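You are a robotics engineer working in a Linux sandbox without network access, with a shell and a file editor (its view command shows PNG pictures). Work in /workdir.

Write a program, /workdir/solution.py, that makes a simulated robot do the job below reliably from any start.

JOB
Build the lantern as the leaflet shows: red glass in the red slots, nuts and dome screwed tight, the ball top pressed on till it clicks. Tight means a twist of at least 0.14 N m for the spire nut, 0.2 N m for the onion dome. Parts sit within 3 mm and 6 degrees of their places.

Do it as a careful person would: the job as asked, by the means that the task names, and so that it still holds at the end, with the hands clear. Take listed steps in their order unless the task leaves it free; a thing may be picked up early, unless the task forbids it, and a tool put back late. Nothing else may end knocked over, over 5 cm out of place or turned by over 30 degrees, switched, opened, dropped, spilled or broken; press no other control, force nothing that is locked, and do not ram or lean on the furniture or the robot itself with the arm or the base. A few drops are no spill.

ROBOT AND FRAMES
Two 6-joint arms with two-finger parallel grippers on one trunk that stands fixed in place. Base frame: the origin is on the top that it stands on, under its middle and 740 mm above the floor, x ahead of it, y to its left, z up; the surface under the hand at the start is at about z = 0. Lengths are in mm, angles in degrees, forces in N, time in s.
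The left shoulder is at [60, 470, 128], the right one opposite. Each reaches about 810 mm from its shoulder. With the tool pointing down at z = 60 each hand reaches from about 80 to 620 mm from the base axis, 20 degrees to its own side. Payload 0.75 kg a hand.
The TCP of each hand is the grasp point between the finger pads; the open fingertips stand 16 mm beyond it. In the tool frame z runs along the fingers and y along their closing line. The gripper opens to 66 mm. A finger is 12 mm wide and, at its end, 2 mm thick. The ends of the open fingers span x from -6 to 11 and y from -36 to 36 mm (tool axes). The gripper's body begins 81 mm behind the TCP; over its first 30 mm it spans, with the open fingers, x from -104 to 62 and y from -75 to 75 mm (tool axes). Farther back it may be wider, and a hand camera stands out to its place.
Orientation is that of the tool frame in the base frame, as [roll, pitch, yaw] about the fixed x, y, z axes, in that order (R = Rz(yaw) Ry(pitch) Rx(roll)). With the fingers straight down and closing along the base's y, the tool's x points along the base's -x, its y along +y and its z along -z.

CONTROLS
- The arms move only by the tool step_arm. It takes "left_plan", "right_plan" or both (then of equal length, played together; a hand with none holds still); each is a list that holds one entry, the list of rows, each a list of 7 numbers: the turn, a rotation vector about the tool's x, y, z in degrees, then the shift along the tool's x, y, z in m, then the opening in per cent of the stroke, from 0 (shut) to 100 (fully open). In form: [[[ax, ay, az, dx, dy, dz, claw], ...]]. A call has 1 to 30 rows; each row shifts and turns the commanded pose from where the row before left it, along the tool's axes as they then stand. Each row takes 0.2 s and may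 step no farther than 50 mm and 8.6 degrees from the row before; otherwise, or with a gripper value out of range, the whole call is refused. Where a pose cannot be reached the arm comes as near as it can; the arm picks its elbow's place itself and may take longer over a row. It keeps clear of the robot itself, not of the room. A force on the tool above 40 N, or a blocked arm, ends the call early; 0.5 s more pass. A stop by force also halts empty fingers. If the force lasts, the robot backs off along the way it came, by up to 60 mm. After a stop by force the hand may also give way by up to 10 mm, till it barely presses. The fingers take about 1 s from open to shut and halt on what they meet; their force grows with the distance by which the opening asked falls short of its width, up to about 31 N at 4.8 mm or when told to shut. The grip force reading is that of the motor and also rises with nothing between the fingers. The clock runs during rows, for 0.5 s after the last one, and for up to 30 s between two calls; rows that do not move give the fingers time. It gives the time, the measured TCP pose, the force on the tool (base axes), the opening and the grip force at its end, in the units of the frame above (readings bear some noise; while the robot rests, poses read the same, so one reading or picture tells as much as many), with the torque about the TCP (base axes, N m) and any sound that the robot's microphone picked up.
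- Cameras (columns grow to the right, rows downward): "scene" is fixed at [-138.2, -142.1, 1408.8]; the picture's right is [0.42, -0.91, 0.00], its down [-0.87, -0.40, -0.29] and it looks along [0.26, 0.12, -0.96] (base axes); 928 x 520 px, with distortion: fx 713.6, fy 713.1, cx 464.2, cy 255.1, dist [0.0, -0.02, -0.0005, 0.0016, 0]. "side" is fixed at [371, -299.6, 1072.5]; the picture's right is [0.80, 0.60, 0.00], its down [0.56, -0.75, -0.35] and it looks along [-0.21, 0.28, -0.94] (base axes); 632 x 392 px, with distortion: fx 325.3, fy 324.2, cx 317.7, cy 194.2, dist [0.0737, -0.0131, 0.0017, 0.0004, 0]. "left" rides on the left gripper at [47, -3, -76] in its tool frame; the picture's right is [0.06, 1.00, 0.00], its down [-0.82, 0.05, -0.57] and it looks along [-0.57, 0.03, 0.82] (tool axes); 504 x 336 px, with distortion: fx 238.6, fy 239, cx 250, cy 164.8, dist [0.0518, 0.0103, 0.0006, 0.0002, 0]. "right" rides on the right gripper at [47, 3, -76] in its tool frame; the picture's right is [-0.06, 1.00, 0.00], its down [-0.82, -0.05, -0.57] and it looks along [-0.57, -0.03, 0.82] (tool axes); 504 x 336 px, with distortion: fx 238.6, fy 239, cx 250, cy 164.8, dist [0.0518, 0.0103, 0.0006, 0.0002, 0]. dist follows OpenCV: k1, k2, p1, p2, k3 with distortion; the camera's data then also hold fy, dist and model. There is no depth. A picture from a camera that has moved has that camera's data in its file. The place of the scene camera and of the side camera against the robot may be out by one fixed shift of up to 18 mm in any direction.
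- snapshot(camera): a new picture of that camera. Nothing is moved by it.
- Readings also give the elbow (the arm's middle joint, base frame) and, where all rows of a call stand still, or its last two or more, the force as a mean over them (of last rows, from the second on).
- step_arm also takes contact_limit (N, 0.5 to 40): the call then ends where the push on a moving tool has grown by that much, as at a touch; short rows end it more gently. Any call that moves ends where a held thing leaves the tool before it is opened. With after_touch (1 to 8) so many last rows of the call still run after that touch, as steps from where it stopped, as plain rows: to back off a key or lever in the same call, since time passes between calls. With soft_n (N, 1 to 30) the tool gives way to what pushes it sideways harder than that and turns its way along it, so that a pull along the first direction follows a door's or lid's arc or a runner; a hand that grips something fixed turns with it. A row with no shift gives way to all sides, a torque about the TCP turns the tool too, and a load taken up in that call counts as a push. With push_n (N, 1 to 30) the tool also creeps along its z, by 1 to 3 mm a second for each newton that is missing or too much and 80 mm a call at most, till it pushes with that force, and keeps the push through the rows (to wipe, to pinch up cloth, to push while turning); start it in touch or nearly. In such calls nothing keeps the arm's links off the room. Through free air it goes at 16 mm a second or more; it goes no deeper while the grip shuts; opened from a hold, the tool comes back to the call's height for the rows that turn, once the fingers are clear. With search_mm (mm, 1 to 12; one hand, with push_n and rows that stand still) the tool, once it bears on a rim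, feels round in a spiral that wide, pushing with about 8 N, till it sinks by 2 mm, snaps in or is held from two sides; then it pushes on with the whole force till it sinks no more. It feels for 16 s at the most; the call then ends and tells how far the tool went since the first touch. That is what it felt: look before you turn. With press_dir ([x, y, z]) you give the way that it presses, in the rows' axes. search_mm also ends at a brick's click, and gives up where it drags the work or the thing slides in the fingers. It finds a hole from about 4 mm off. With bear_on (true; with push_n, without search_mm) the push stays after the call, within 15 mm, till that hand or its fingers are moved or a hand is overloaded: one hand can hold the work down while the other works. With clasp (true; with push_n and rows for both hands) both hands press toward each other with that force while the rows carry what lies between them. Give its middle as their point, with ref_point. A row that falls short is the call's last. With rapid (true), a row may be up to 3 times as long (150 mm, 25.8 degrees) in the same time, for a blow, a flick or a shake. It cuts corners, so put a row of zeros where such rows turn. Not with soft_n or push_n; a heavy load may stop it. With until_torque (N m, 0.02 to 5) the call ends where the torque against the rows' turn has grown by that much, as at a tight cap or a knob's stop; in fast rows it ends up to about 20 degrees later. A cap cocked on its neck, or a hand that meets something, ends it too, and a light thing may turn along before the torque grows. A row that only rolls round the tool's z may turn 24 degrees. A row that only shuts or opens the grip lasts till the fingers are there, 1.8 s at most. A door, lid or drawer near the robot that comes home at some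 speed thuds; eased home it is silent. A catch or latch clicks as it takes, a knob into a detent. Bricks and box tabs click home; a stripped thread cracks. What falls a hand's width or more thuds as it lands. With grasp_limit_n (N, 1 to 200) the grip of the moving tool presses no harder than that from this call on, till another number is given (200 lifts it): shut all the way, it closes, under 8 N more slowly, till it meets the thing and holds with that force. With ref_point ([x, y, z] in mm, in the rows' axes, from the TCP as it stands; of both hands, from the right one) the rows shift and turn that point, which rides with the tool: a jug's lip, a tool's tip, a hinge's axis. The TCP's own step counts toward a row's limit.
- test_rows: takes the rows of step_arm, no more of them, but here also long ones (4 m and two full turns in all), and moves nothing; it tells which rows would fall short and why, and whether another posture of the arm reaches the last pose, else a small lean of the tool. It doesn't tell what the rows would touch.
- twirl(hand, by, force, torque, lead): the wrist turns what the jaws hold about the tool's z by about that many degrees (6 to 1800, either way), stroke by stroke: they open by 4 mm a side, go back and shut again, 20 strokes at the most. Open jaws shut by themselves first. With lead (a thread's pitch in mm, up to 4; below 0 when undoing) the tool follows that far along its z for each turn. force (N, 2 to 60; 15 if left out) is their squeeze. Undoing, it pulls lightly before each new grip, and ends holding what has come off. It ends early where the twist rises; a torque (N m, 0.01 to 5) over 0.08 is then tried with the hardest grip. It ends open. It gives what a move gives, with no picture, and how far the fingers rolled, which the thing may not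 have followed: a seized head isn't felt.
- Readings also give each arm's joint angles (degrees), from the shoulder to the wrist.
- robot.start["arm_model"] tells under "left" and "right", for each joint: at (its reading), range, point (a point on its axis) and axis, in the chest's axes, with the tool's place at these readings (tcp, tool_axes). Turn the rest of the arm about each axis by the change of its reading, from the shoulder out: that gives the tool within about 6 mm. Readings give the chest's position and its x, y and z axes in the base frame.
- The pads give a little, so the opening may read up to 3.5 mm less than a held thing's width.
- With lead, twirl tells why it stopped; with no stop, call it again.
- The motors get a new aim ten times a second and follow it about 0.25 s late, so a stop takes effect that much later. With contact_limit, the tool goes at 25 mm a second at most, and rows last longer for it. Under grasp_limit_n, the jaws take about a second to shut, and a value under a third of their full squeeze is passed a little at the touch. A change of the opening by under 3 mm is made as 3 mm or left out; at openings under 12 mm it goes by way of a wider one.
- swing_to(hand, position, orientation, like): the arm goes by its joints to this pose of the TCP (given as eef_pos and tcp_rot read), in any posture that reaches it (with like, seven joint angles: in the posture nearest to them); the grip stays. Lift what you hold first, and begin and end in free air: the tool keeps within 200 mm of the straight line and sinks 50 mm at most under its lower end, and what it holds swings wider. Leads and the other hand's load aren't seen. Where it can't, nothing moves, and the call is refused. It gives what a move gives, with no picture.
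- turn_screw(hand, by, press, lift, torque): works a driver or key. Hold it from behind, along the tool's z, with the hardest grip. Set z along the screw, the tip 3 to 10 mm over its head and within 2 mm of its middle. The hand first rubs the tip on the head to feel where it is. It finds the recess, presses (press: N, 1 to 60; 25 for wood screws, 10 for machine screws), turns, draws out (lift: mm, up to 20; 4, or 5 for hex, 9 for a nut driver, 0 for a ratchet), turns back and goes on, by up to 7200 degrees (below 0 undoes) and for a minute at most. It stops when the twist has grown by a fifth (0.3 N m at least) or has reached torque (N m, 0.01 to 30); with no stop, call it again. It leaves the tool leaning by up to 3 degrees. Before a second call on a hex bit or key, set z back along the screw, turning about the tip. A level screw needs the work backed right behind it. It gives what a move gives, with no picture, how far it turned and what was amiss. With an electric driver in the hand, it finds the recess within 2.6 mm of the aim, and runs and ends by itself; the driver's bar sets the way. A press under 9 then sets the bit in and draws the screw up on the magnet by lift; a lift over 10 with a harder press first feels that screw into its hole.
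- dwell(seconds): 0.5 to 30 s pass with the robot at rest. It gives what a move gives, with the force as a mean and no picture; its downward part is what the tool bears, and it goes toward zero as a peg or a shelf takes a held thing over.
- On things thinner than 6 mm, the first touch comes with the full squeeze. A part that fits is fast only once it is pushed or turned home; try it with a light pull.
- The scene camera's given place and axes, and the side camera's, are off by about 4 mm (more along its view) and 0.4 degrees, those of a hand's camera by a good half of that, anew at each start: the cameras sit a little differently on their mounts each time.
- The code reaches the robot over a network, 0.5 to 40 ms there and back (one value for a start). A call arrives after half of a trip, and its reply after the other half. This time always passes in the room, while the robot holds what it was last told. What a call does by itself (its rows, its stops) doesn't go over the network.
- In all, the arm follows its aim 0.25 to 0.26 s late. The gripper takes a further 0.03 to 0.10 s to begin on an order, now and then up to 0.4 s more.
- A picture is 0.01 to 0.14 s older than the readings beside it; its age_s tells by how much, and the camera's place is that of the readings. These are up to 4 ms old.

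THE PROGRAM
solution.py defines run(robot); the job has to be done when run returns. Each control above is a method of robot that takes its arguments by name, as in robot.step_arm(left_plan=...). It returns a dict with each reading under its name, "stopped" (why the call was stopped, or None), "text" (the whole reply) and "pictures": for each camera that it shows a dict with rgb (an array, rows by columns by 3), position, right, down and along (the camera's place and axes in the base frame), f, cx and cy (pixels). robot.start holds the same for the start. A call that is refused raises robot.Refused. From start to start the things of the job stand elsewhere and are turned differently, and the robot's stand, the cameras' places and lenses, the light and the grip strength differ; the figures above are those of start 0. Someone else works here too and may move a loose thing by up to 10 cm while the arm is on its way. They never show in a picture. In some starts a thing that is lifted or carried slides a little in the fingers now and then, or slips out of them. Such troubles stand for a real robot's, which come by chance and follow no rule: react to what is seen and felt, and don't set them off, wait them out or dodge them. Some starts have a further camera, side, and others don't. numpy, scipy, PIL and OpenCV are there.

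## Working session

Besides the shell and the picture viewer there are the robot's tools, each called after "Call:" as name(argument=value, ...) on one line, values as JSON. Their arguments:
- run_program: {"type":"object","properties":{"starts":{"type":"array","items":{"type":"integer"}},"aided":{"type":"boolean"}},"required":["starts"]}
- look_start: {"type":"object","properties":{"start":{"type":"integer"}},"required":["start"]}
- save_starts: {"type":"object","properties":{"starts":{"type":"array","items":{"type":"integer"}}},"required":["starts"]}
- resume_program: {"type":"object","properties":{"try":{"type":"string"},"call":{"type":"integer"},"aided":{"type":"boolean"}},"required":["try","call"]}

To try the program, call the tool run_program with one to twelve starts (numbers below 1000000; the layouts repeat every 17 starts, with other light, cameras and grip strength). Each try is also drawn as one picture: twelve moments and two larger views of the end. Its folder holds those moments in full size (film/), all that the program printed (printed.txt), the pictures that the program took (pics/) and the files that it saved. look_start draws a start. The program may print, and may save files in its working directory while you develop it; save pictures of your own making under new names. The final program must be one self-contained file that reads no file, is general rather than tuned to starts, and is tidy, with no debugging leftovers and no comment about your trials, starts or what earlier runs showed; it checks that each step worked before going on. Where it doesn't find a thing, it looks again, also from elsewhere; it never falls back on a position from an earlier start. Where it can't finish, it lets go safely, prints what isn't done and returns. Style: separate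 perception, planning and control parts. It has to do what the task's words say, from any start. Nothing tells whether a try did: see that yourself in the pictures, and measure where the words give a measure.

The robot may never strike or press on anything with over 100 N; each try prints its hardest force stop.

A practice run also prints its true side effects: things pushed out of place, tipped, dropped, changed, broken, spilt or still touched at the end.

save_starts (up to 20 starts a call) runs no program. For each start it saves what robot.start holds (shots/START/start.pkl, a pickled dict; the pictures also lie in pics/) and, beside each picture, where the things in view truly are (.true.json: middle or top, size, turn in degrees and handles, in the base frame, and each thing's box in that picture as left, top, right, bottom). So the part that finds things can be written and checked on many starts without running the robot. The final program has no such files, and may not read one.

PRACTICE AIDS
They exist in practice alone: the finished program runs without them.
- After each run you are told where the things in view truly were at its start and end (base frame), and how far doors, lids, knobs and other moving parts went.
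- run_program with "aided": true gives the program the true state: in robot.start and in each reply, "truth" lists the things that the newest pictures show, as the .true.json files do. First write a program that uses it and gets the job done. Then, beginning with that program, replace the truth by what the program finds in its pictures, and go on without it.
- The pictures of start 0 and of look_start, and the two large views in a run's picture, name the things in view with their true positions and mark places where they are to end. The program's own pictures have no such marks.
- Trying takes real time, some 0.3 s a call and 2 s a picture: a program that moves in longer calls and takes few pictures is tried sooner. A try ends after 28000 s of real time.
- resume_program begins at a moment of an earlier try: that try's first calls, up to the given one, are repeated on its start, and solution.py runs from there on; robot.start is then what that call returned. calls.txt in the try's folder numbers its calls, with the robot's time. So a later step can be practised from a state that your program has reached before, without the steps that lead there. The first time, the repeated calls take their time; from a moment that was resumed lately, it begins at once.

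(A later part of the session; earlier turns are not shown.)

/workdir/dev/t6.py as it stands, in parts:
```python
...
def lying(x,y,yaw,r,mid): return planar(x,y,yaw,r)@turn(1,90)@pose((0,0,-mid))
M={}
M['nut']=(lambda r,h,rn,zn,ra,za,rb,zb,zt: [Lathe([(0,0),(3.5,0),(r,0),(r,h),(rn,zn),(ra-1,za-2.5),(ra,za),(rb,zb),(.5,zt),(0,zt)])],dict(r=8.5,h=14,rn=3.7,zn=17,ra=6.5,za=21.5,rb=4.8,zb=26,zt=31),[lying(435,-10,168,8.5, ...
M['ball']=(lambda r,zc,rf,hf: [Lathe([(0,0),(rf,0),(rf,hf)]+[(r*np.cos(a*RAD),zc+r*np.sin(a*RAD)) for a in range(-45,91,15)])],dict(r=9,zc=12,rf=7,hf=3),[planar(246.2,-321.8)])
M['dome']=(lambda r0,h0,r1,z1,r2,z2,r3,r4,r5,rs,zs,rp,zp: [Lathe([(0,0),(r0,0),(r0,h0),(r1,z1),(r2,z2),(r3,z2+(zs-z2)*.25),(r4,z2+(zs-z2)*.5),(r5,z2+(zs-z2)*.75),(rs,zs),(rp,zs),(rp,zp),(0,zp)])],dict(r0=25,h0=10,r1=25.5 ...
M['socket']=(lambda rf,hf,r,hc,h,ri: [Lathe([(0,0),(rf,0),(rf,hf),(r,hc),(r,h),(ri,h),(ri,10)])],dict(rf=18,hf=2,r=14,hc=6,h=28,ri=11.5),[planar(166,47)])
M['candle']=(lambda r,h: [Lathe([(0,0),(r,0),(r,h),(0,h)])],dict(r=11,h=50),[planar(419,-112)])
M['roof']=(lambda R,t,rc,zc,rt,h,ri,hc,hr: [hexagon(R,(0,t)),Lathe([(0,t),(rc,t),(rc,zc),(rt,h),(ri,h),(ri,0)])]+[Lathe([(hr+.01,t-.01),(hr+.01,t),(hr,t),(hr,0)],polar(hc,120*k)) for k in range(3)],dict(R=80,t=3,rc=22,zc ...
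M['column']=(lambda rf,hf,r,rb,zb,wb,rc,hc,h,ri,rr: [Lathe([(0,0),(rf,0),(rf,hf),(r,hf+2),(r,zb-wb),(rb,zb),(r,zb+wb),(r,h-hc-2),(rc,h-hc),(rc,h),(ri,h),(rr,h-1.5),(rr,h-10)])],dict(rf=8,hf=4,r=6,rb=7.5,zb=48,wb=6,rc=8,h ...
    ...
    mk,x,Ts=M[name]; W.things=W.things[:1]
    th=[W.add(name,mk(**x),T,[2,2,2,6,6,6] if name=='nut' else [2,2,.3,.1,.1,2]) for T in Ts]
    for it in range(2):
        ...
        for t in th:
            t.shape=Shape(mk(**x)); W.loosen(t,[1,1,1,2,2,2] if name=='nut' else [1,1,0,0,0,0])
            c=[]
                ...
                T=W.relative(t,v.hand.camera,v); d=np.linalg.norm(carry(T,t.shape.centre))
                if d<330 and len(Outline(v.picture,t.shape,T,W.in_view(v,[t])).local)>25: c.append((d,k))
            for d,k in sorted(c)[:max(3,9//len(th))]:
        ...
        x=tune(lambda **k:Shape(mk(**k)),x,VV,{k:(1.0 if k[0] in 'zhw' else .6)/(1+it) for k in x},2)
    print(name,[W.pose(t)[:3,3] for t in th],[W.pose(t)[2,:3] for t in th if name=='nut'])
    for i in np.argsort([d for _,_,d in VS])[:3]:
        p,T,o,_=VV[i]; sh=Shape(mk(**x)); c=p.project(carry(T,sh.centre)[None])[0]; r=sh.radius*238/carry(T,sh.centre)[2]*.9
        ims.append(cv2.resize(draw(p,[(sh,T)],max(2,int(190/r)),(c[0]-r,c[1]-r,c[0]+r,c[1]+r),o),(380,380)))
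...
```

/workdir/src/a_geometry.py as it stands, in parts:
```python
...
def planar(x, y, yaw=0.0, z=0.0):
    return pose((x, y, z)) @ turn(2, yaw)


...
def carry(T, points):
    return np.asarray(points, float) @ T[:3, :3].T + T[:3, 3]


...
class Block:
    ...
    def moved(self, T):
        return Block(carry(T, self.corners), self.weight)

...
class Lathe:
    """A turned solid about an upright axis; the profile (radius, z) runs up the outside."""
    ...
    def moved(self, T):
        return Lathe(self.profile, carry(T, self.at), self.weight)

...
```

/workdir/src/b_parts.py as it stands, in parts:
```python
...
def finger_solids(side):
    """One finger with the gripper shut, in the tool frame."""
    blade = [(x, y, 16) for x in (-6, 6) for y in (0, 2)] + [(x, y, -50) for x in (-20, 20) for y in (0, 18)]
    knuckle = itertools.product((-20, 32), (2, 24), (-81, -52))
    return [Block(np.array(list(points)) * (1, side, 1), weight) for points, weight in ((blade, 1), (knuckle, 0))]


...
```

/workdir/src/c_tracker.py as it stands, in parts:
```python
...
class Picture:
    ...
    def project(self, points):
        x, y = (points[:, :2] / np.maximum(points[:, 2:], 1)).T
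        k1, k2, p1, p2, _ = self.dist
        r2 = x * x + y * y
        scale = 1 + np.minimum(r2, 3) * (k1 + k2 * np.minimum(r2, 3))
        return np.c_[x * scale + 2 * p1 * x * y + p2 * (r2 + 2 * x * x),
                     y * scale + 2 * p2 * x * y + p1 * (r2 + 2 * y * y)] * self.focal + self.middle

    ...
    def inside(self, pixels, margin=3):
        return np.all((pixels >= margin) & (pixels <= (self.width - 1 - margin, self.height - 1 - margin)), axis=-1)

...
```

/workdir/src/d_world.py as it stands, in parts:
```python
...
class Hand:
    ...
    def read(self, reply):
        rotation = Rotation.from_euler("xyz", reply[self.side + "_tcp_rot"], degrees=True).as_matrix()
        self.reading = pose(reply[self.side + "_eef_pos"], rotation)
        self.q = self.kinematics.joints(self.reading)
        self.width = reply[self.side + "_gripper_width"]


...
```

View /tmp/nut.png

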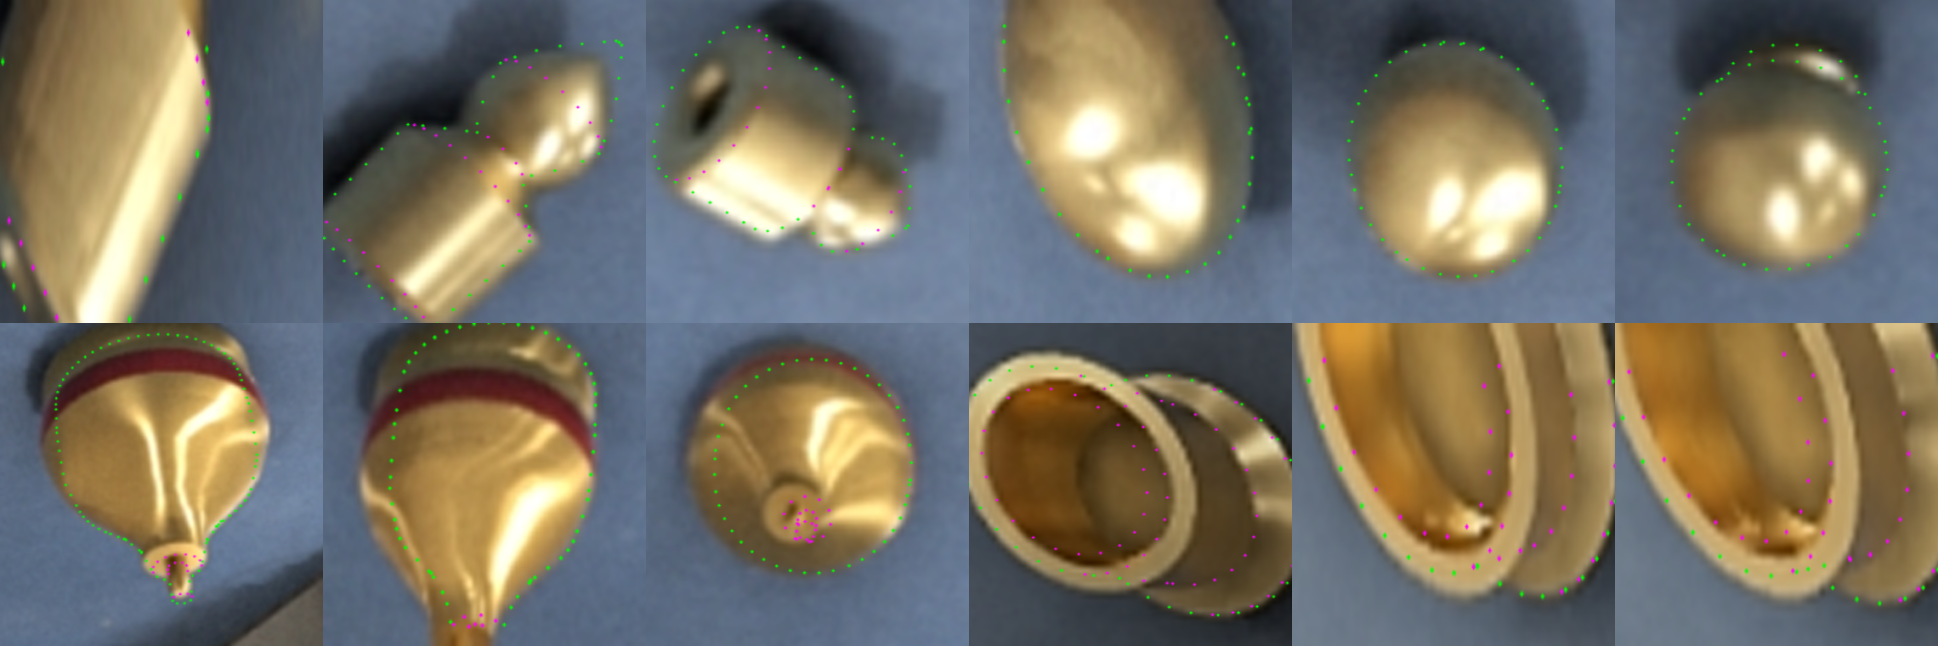

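View /tmp/candle.png

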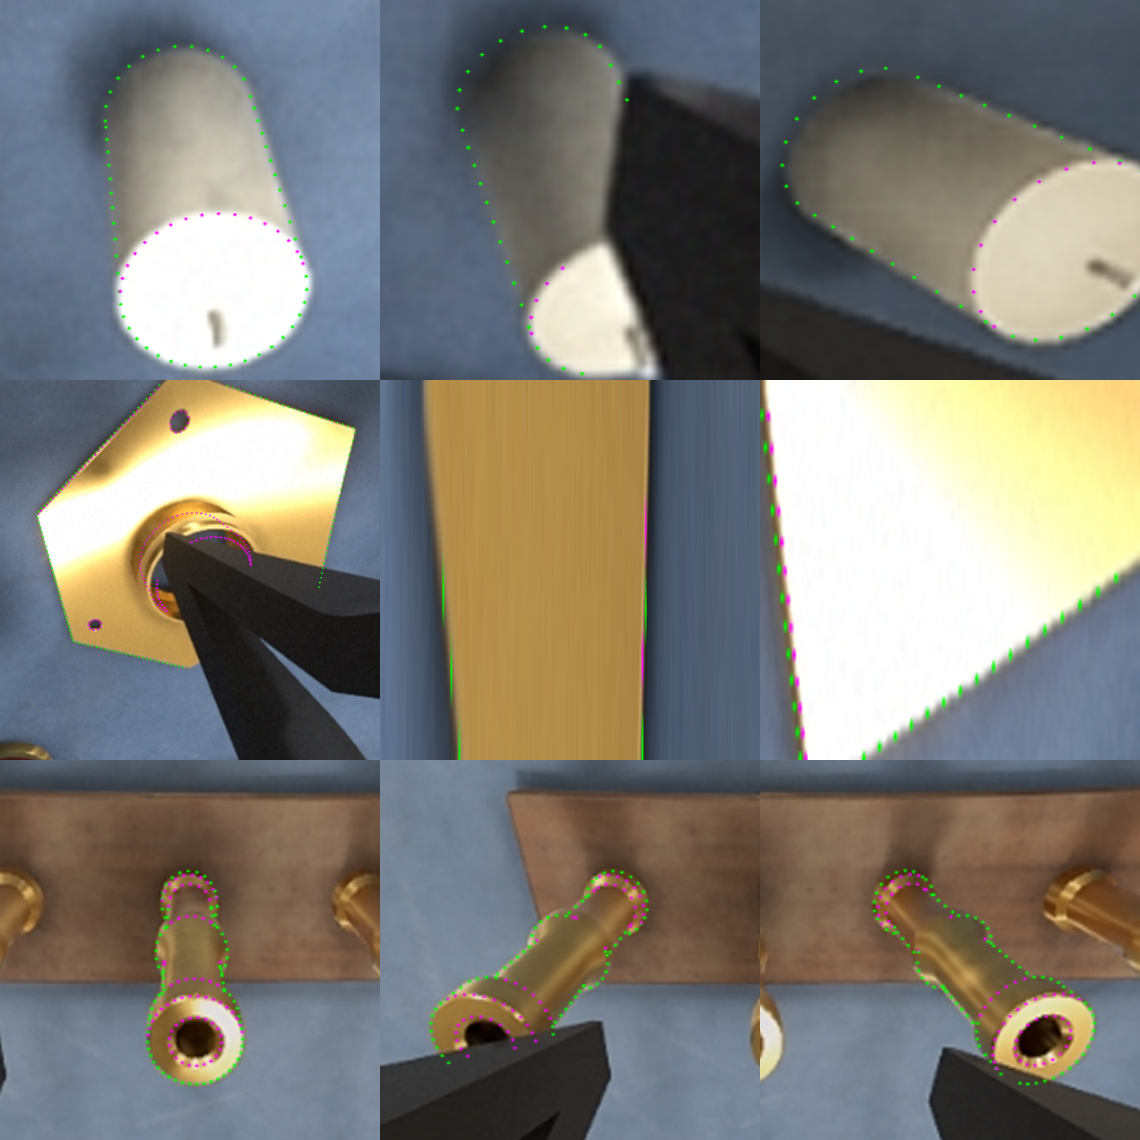

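```bash
cd /workdir/dev; python3 - <<'EOF'
s=open('t6.py').read()
s=s.replace("dict(r=8.5,h=14,rn=3.7,zn=17,ra=6.5,za=21.5,rb=4.8,zb=26,zt=31),[lying(435,-10,168,8.5,7),lying(144,-257,167.5,8.5,7),lying(296.4,-430.5,-113,8.5,7)]","dict(r=8,h=12,rn=3.7,zn=14.5,ra=6,za=19,rb=4.5,zb=22.5,zt=26.5),[lying(434,-10,168,8,6),lying(144,-257,167.5,8,6),lying(296.4,-430.5,-113,8,6)]")
s=s.replace("[2,2,2,6,6,6] if","[.5,2,2,4,1,.1] if").replace("[1,1,1,2,2,2] if","[.2,1,1,2,.5,0] if")
s=s.replace("dict(r0=25,h0=10,r1=25.5,z1=15,r2=25.5,z2=21,r3=22,r4=15,r5=8.5,rs=5.5,zs=46,rp=2,zp=55)","dict(r0=29.5,h0=9,r1=29.5,z1=14,r2=29.5,z2=21,r3=25,r4=17,r5=9.5,rs=6.5,zs=46,rp=2,zp=54)")
s=s.replace("dict(rf=18,hf=2,r=14,hc=6,h=28,ri=11.5)","dict(rf=18,hf=2,r=15,hc=6,h=28,ri=12)").replace("dict(R=80,t=3,rc=22,zc=25,rt=20.5,h=28,ri=19,hc=62,hr=3.5)","dict(R=80,t=4,rc=25,zc=25,rt=23,h=28,ri=21,hc=62.2,hr=3.6)")
s=s.replace("if d<330 and len(","if d<330 and v.picture.inside(v.picture.project(carry(T,t.shape.centre)[None]),15)[0] and len(")
s=s.replace("ims=[]\n","""COL=[(0,0),(8,0),(8,5.4),(6,7.4),(6,42.5),(8,49),(6,55.5),(6,86),(8,88),(8,96),(4.4,96),(3.1,94.5),(3.1,86)]
M['crack']=(lambda l,w,t: [box((-l,l),(-w,w),(0,t))]+[Lathe(COL,(50*k-125,0,12),.1) for k in range(6)],dict(l=150,w=27,t=12),[planar(141.3,252.5,70)])
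M['prack']=(lambda l,w,t,sl,s0,s1,st: [box((-l,l),(-w,w),(0,t))]+[b.moved(planar(50*k-125,0,60,12)) for k in range(6) for b in [box((-22,22),(-1,1),(0,94),0)]+[box((-sl,sl),(q*s0,q*s1),(0,st)) for q in(-1,1)]],dict(l=152,w=36,t=12,sl=21,s0=2.4,s1=4,st=10),[planar(291.2,324,91.3)])
M['panel']=(lambda w,t,h: [box((-w,w),(-t,t),(0,h))],dict(w=22,t=1,h=94),[planar(294-1.2*k,199+50*k,-29,12) for k in range(3)])
ims=[]
""").replace("else [2,2,.3,.1,.1,2])","else [1,1,.3,2.5,.2,1] if name=='panel' else [2,2,.3,.1,.1,2])").replace("if d<330 and v.picture.inside","if d<(450 if 'rack' in name else 330) and v.picture.inside")
s=s.replace("r=sh.radius*238/carry(T,sh.centre)[2]*.9","r=min(160,sh.radius*238/carry(T,sh.centre)[2]*.9)").replace("if name=='nut'])\n","if name in('nut','panel')])\n")
open('t6.py','w').write(s)
s=open('../src/b_parts.py').read()
s=s.replace("for x in (-20, 20) for y in (0, 18)]","for x in (-16, 20) for y in (3, 36)]")
open('../src/b_parts.py','w').write(s)
EOF
export OMP_NUM_THREADS=1 OPENBLAS_NUM_THREADS=1; (python3 t6.py nut dome socket roof | cut -c1-260 | awk 'NR%5==4||NR%5==0' > /tmp/o1 &  python3 t6.py crack prack panel | cut -c1-260 | awk 'NR%5==4||NR%5==0' > /tmp/o2; wait); cat /tmp/o1 /tmp/o2
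```

```text
{'r': 9.02, 'h': 11.82, 'rn': 2.45, 'zn': 14.66, 'ra': 6.53, 'za': 19.03, 'rb': 5.38, 'zb': 22.54, 'zt': 26.24} 0.555
nut [array([440.93,  -9.1 ,   8.18]), array([ 150.69, -258.46,    8.69]), array([ 299.32, -423.37,    8.44])] [array([-1.  , -0.  ,  0.03]), array([-1., -0., -0.]), array([-1.  ,  0.  ,  0.04])]
{'r0': 29.33, 'h0': 8.57, 'r1': 29.94, 'z1': 13.98, 'r2': 28.71, 'z2': 20.13, 'r3': 25.12, 'r4': 17.31, 'r5': 10.09, 'rs': 7.01, 'zs': 47.67, 'rp': 2.66, 'zp': 52.96} 0.808
dome [array([ 447.07, -312.01,   -0.21])] []
{'rf': 17.74, 'hf': 3.28, 'r': 15.32, 'hc': 6.63, 'h': 25.74, 'ri': 12.4} 0.852
socket [array([165.93,  48.12,   0.34])] []
{'R': 79.79, 't': 4.07, 'rc': 23.46, 'zc': 24.63, 'rt': 23.22, 'h': 28.52, 'ri': 22.54, 'hc': 61.94, 'hr': 3.48} 0.846
roof [array([ 272.34, -191.12,   -0.4 ])] []
{'l': 149.67, 'w': 26.15, 't': 10.81} 0.708
crack [array([141.81, 251.17,   0.13])] []
{'l': 151.23, 'w': 34.4, 't': 11.84, 'sl': 20.29, 's0': 2.92, 's1': 4.09, 'st': 11.02} 0.723
prack [array([291.05, 323.2 ,  -0.1 ])] []
{'w': 22.45, 't': 1.25, 'h': 92.46} 0.531
panel [array([292.01, 198.63,  12.46]), array([294.04, 248.36,  11.73]), array([289.93, 298.62,  12.22])] [array([-0.01, -0.04,  1.  ]), array([ 0.  , -0.04,  1.  ]), array([ 0.  , -0.04,  1.  ])]
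```

View /tmp/nut.png

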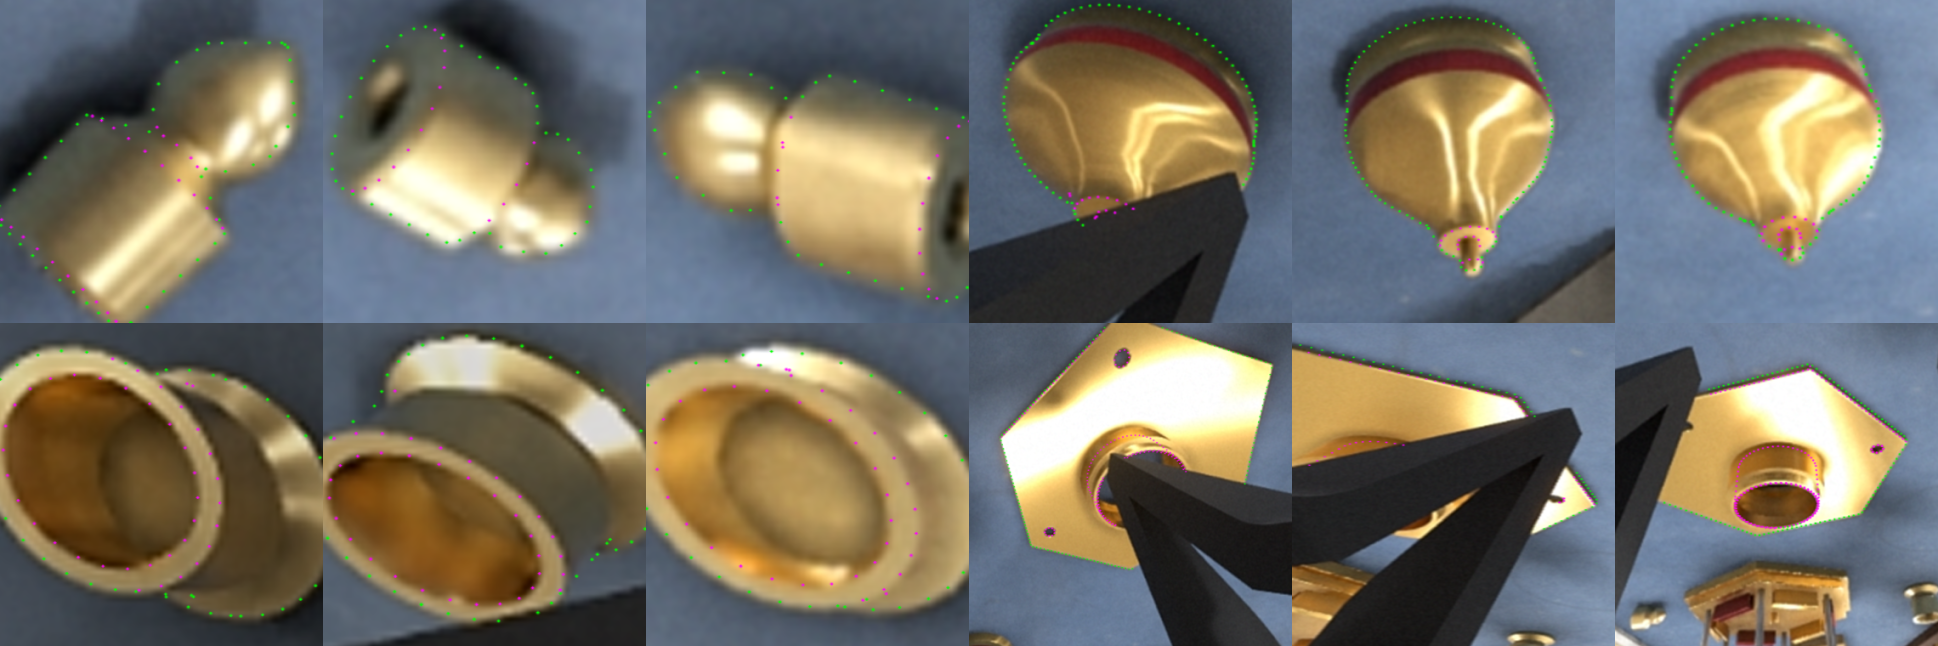

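View /tmp/crack.png

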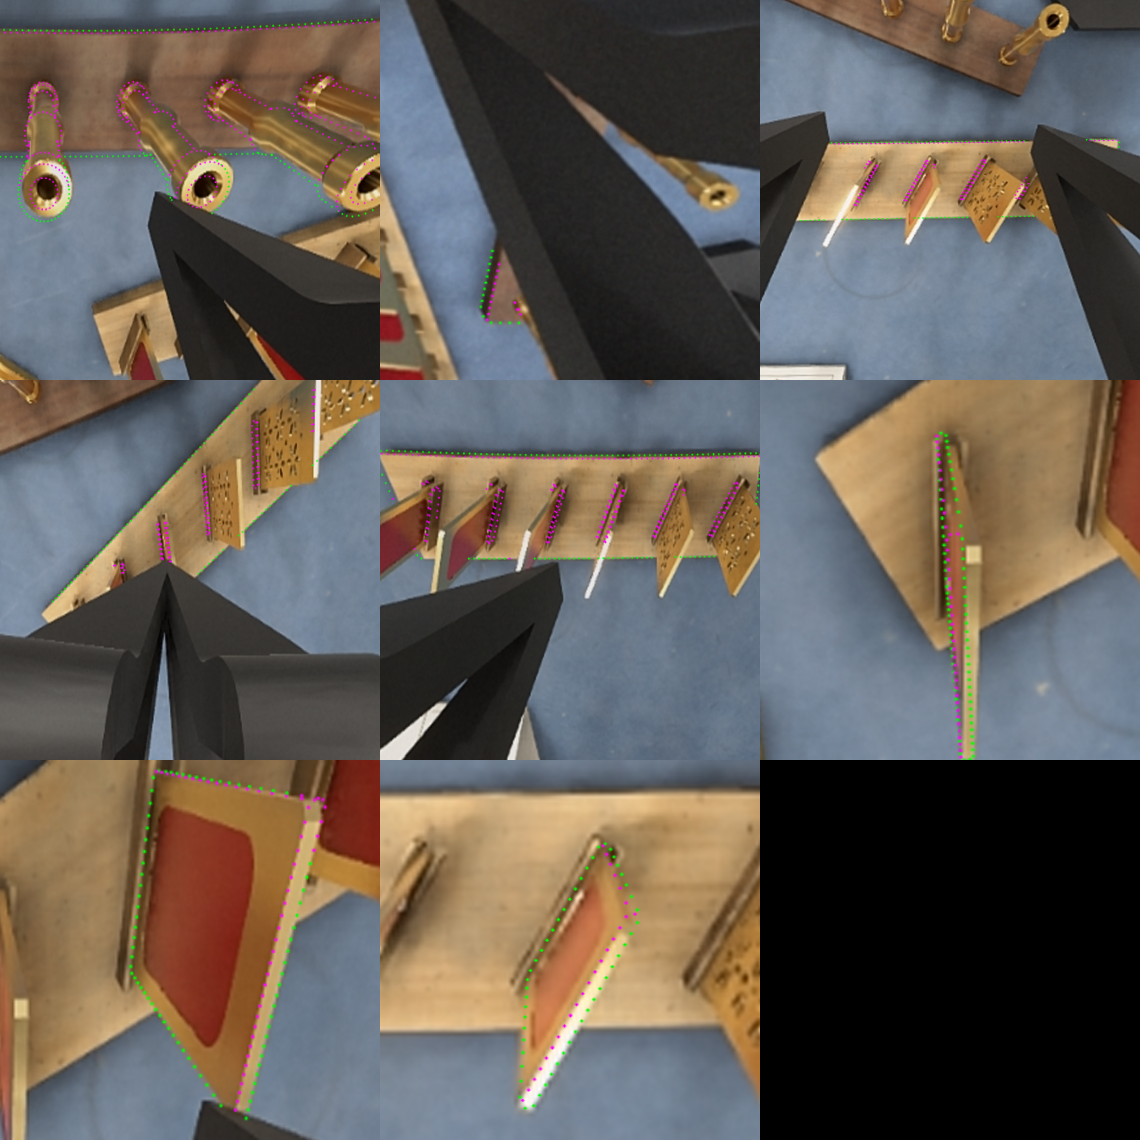

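```bash
cd /workdir; ls; ls src dev runs; cat src/a_geometry.py src/b_parts.py
```

```text
dev
pics
runs
shots
solution.py
src
start0
dev:
an1.py
an2.py
ba0.py
kin0.py
lib.py
mont.py
t1.py
t2.py
t3.py
t4.py
t5.py
t6.py
top.py
zoom.py

runs:
002_start0
003_start0
004_start0
004_start2
004_start4

src:
a_geometry.py
b_parts.py
c_tracker.py
d_world.py
"""Builds the candle lantern with two arms and their hand cameras.

Lengths are in mm and angles in degrees. A pose is a 4 x 4 matrix; a twist is a shift (3)
followed by a rotation vector (3).
"""
import itertools

import cv2
import numpy as np
from scipy.spatial import ConvexHull
from scipy.spatial.transform import Rotation

RAD = np.pi / 180


# ======================================================================================
# Geometry
# ======================================================================================

def pose(shift=(0, 0, 0), rotation=None):
    T = np.eye(4)
    T[:3, 3] = shift
    if rotation is not None:
        T[:3, :3] = rotation
    return T


def turn(axis, angle):
    """The pose that turns about the axis 0 (x), 1 (y) or 2 (z)."""
    T = np.eye(4)
    i, j = (axis + 1) % 3, (axis + 2) % 3
    T[i, i] = T[j, j] = np.cos(angle * RAD)
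    T[j, i] = np.sin(angle * RAD)
    T[i, j] = -T[j, i]
    return T


def planar(x, y, yaw=0.0, z=0.0):
    return pose((x, y, z)) @ turn(2, yaw)


def inverse(T):
    return pose(-T[:3, :3].T @ T[:3, 3], T[:3, :3].T)


def carry(T, points):
    return np.asarray(points, float) @ T[:3, :3].T + T[:3, 3]


def from_twist(twist):
    return pose(twist[:3], cv2.Rodrigues(np.asarray(twist[3:], float) * RAD)[0])


def to_twist(T):
    return np.r_[T[:3, 3], Rotation.from_matrix(T[:3, :3]).as_rotvec(degrees=True)]


def unit(v):
    return v / (np.linalg.norm(v, axis=-1, keepdims=True) + 1e-12)


def heading(v):
    return np.arctan2(v[1], v[0]) / RAD


def wrap(angle, period=360.0):
    return (angle + period / 2) % period - period / 2


def angle_between(a, b):
    return np.arccos(np.clip(unit(a) @ unit(b), -1, 1)) / RAD


def polar(radius, angle, z=0.0):
    return np.array([radius * np.cos(angle * RAD), radius * np.sin(angle * RAD), z])


def lifted(T, height):
    return pose((0, 0, height)) @ T


class Block:
    """A convex solid with flat faces, given by its corners."""

    def __init__(self, corners, weight=1.0):
        self.corners = np.asarray(corners, float)
        self.weight = weight
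        hull = ConvexHull(self.corners)
        self.planes = np.unique(hull.equations.round(5), axis=0)
        self.edges = []
        for face, neighbours in enumerate(hull.neighbors):
            for k, other in enumerate(neighbours):
                n1, n2 = hull.equations[face, :3], hull.equations[other, :3]
                if other > face and n1 @ n2 < 0.99:
                    a, b = self.corners[np.delete(hull.simplices[face], k)]
                    self.edges.append((a, b, n1, n2))

    def moved(self, T):
        return Block(carry(T, self.corners), self.weight)

    def edge_samples(self, eye, pitch):
        """Rows of point, tangent, outward direction and outline flag, for the edges seen from the eye."""
        rows = []
        for a, b, n1, n2 in self.edges:
            front1, front2 = n1 @ (eye - a) > 0, n2 @ (eye - a) > 0
            if front1 or front2:
                rows.append(line_samples(a, b, n1 + n2, front1 != front2, eye, pitch))
        return rows


class Lathe:
    """A turned solid about an upright axis; the profile (radius, z) runs up the outside."""

    def __init__(self, profile, at=(0, 0, 0), weight=1.0):
        self.profile = np.asarray(profile, float)
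        self.at = np.asarray(at, float)
        self.weight = weight
        step = np.diff(self.profile, axis=0)
        self.normals = unit(np.c_[step[:, 1], -step[:, 0]])
        self.cones = np.array([[*self.at[:2], a[1] + self.at[2], b[1] + self.at[2], a[0], (b[0] - a[0]) / (b[1] - a[1])]
                               for a, b in zip(self.profile, self.profile[1:]) if b[1] > a[1]])

    def moved(self, T):
        return Lathe(self.profile, carry(T, self.at), self.weight)

    def edge_samples(self, eye, pitch):
        rows = []
        for x, y, z0, z1, r0, slope in self.cones:
            away = eye[:2] - (x, y)
            cosine = (r0 + slope * (eye[2] - z0)) / (np.hypot(*away) + 1e-9)
            for side in (-1, 1) if abs(cosine) < 1 else ():
                out = polar(1, heading(away) + side * np.arccos(cosine) / RAD)
                a, b = (x, y, z0) + r0 * out, (x, y, z1) + (r0 + slope * (z1 - z0)) * out
                rows.append(line_samples(a, b, out - (0, 0, slope), True, eye, pitch))
        for (r, z), n1, n2 in zip(self.profile[1:], self.normals, self.normals[1:]):
            centre = self.at + (0, 0, z)
            count = max(8, int(2 * np.pi * r / (pitch * np.linalg.norm(eye - centre))))
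            angles = np.arange(count) * 2 * np.pi / count
            out = np.c_[np.cos(angles), np.sin(angles), np.zeros(count)]
            points = centre + r * out
            normals = [n[0] * out + (0, 0, n[1]) for n in (n1, n2)]
            front1, front2 = [np.sum(n * (eye - points), axis=1) > 0 for n in normals]
            outline = front1 != front2
            tangents = np.c_[-out[:, 1], out[:, 0], out[:, 2]]
            rows.append(np.c_[points, tangents, normals[0] + normals[1], outline][outline | (front1 & (n1 @ n2 < 0.75))])
        return rows


def line_samples(a, b, outward, outline, eye, pitch):
    count = int(np.linalg.norm(unit(a - eye) - unit(b - eye)) / pitch + 0.6)
    points = a + (b - a) * ((np.arange(count) + 0.5) / max(count, 1))[:, None]
    return np.c_[points, np.tile([*unit(b - a), *outward, outline], (count, 1))]


def box(xs, ys, zs, weight=1.0):
    return Block(list(itertools.product(xs, ys, zs)), weight)


def hexagon(radius, zs, weight=1.0):
    return Block([polar(radius, 60 * k, z) for k in range(6) for z in zs], weight)


class Shape:
    """A rigid set of solids."""

    def __init__(self, solids):
        self.solids = list(solids)
        blocks = [s.planes for s in self.solids if isinstance(s, Block)]
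        self.planes = np.vstack(blocks + [np.zeros((0, 4))])
        self.first_plane = np.cumsum([0] + [len(b) for b in blocks])[:-1]
        self.cones = np.vstack([s.cones for s in self.solids if isinstance(s, Lathe)] + [np.zeros((0, 6))])
        corners = [s.corners for s in self.solids if isinstance(s, Block)]
        corners += [[(x + r, y + r, z1), (x - r, y - r, z0)]
                    for x, y, z0, z1, r0, k in self.cones for r in [max(r0, r0 + k * (z1 - z0))]]
        low, high = np.vstack(corners).min(axis=0), np.vstack(corners).max(axis=0)
        self.low, self.high = low, high
        self.centre, self.radius = (low + high) / 2, np.linalg.norm(high - low) / 2

    def hit(self, eye, ends, reach=1.0, shrink=0.0):
        """Which of the rays from the eye through the ends meet a solid within reach times their length."""
        result = np.zeros(len(ends), bool)
        near = np.linalg.norm(np.cross(unit(ends - eye), self.centre - eye), axis=1) < self.radius - min(shrink, 0)
        d = (ends - eye)[near] + 1e-9
        met = np.zeros(len(d), bool)
        if len(self.planes):
            rate = d @ self.planes[:, :3].T
            t = -(self.planes[:, :3] @ eye + self.planes[:, 3] + shrink) / rate
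            enter = np.maximum.reduceat(np.where(rate < 0, t, 0), self.first_plane, axis=1)
            leave = np.minimum.reduceat(np.where(rate > 0, t, reach), self.first_plane, axis=1)
            met |= (np.maximum(enter, 0) < np.minimum(leave, reach)).any(axis=1)
        if len(self.cones):
            x, y, z0, z1, r0, slope = self.cones.T
            dx, dy, dz = d.T[:, :, None]
            ta, tb = (z0 + shrink / 4 - eye[2]) / dz, (z1 - shrink / 4 - eye[2]) / dz
            enter, leave = np.maximum(np.minimum(ta, tb), 0), np.minimum(np.maximum(ta, tb), reach)
            ox, oy, r = eye[0] - x, eye[1] - y, r0 - shrink + slope * (eye[2] - z0)
            a = dx * dx + dy * dy - (slope * dz) ** 2
            b = ox * dx + oy * dy - r * slope * dz
            c = ox * ox + oy * oy - r * r
            nearest = np.clip(-b / np.maximum(a, 1e-9), enter, np.maximum(enter, leave))
            met |= ((enter < leave) & ((a * nearest + 2 * b) * nearest + c < 0)).any(axis=1)
        result[near] = met
        return result

    def edge_samples(self, eye, pitch):
        rows = [np.c_[r, np.full(len(r), s.weight)] for s in self.solids if s.weight for r in s.edge_samples(eye, pitch)]
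        return np.vstack(rows + [np.zeros((0, 11))])


# ======================================================================================
# The kit and the gripper
# ======================================================================================

PLATE_TOP = 16.0
ROD_CIRCLE = 62.25
LONG_ROD, SHORT_ROD = 125.6, 91.4
SLOT_CIRCLE = ROD_CIRCLE * np.cos(30 * RAD)
SLOT_TOP = 26.0


def base_solids():
    """The base, with the long rods at 0, 120 and 240 degrees."""
    solids = [hexagon(85.6, (0, 8.5)), hexagon(80, (8.5, PLATE_TOP)),
              Lathe([(0, 16), (4.3, 16), (4.3, 21), (0, 21)], weight=0.2)]
    for k in range(6):
        top = SHORT_ROD if k % 2 else LONG_ROD
        solids.append(Lathe([(0, 16), (2.65, 16), (2.65, top - 0.7), (2, top), (0, top)], polar(ROD_CIRCLE, 60 * k)))
        slot = turn(2, 60 * k + 30) @ pose((SLOT_CIRCLE, 0, 0))
        solids += [box((side * 2.4, side * 4), (-20, 20), (PLATE_TOP, SLOT_TOP), 0.6).moved(slot) for side in (-1, 1)]
    return solids


def finger_solids(side):
    """One finger with the gripper shut, in the tool frame."""
    blade = [(x, y, 16) for x in (-6, 6) for y in (0, 2)] + [(x, y, -50) for x in (-16, 20) for y in (3, 36)]
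    knuckle = itertools.product((-20, 32), (2, 24), (-81, -52))
    return [Block(np.array(list(points)) * (1, side, 1), weight) for points, weight in ((blade, 1), (knuckle, 0))]


FINGERS = {side: Shape(finger_solids(side)) for side in (-1, 1)}
```

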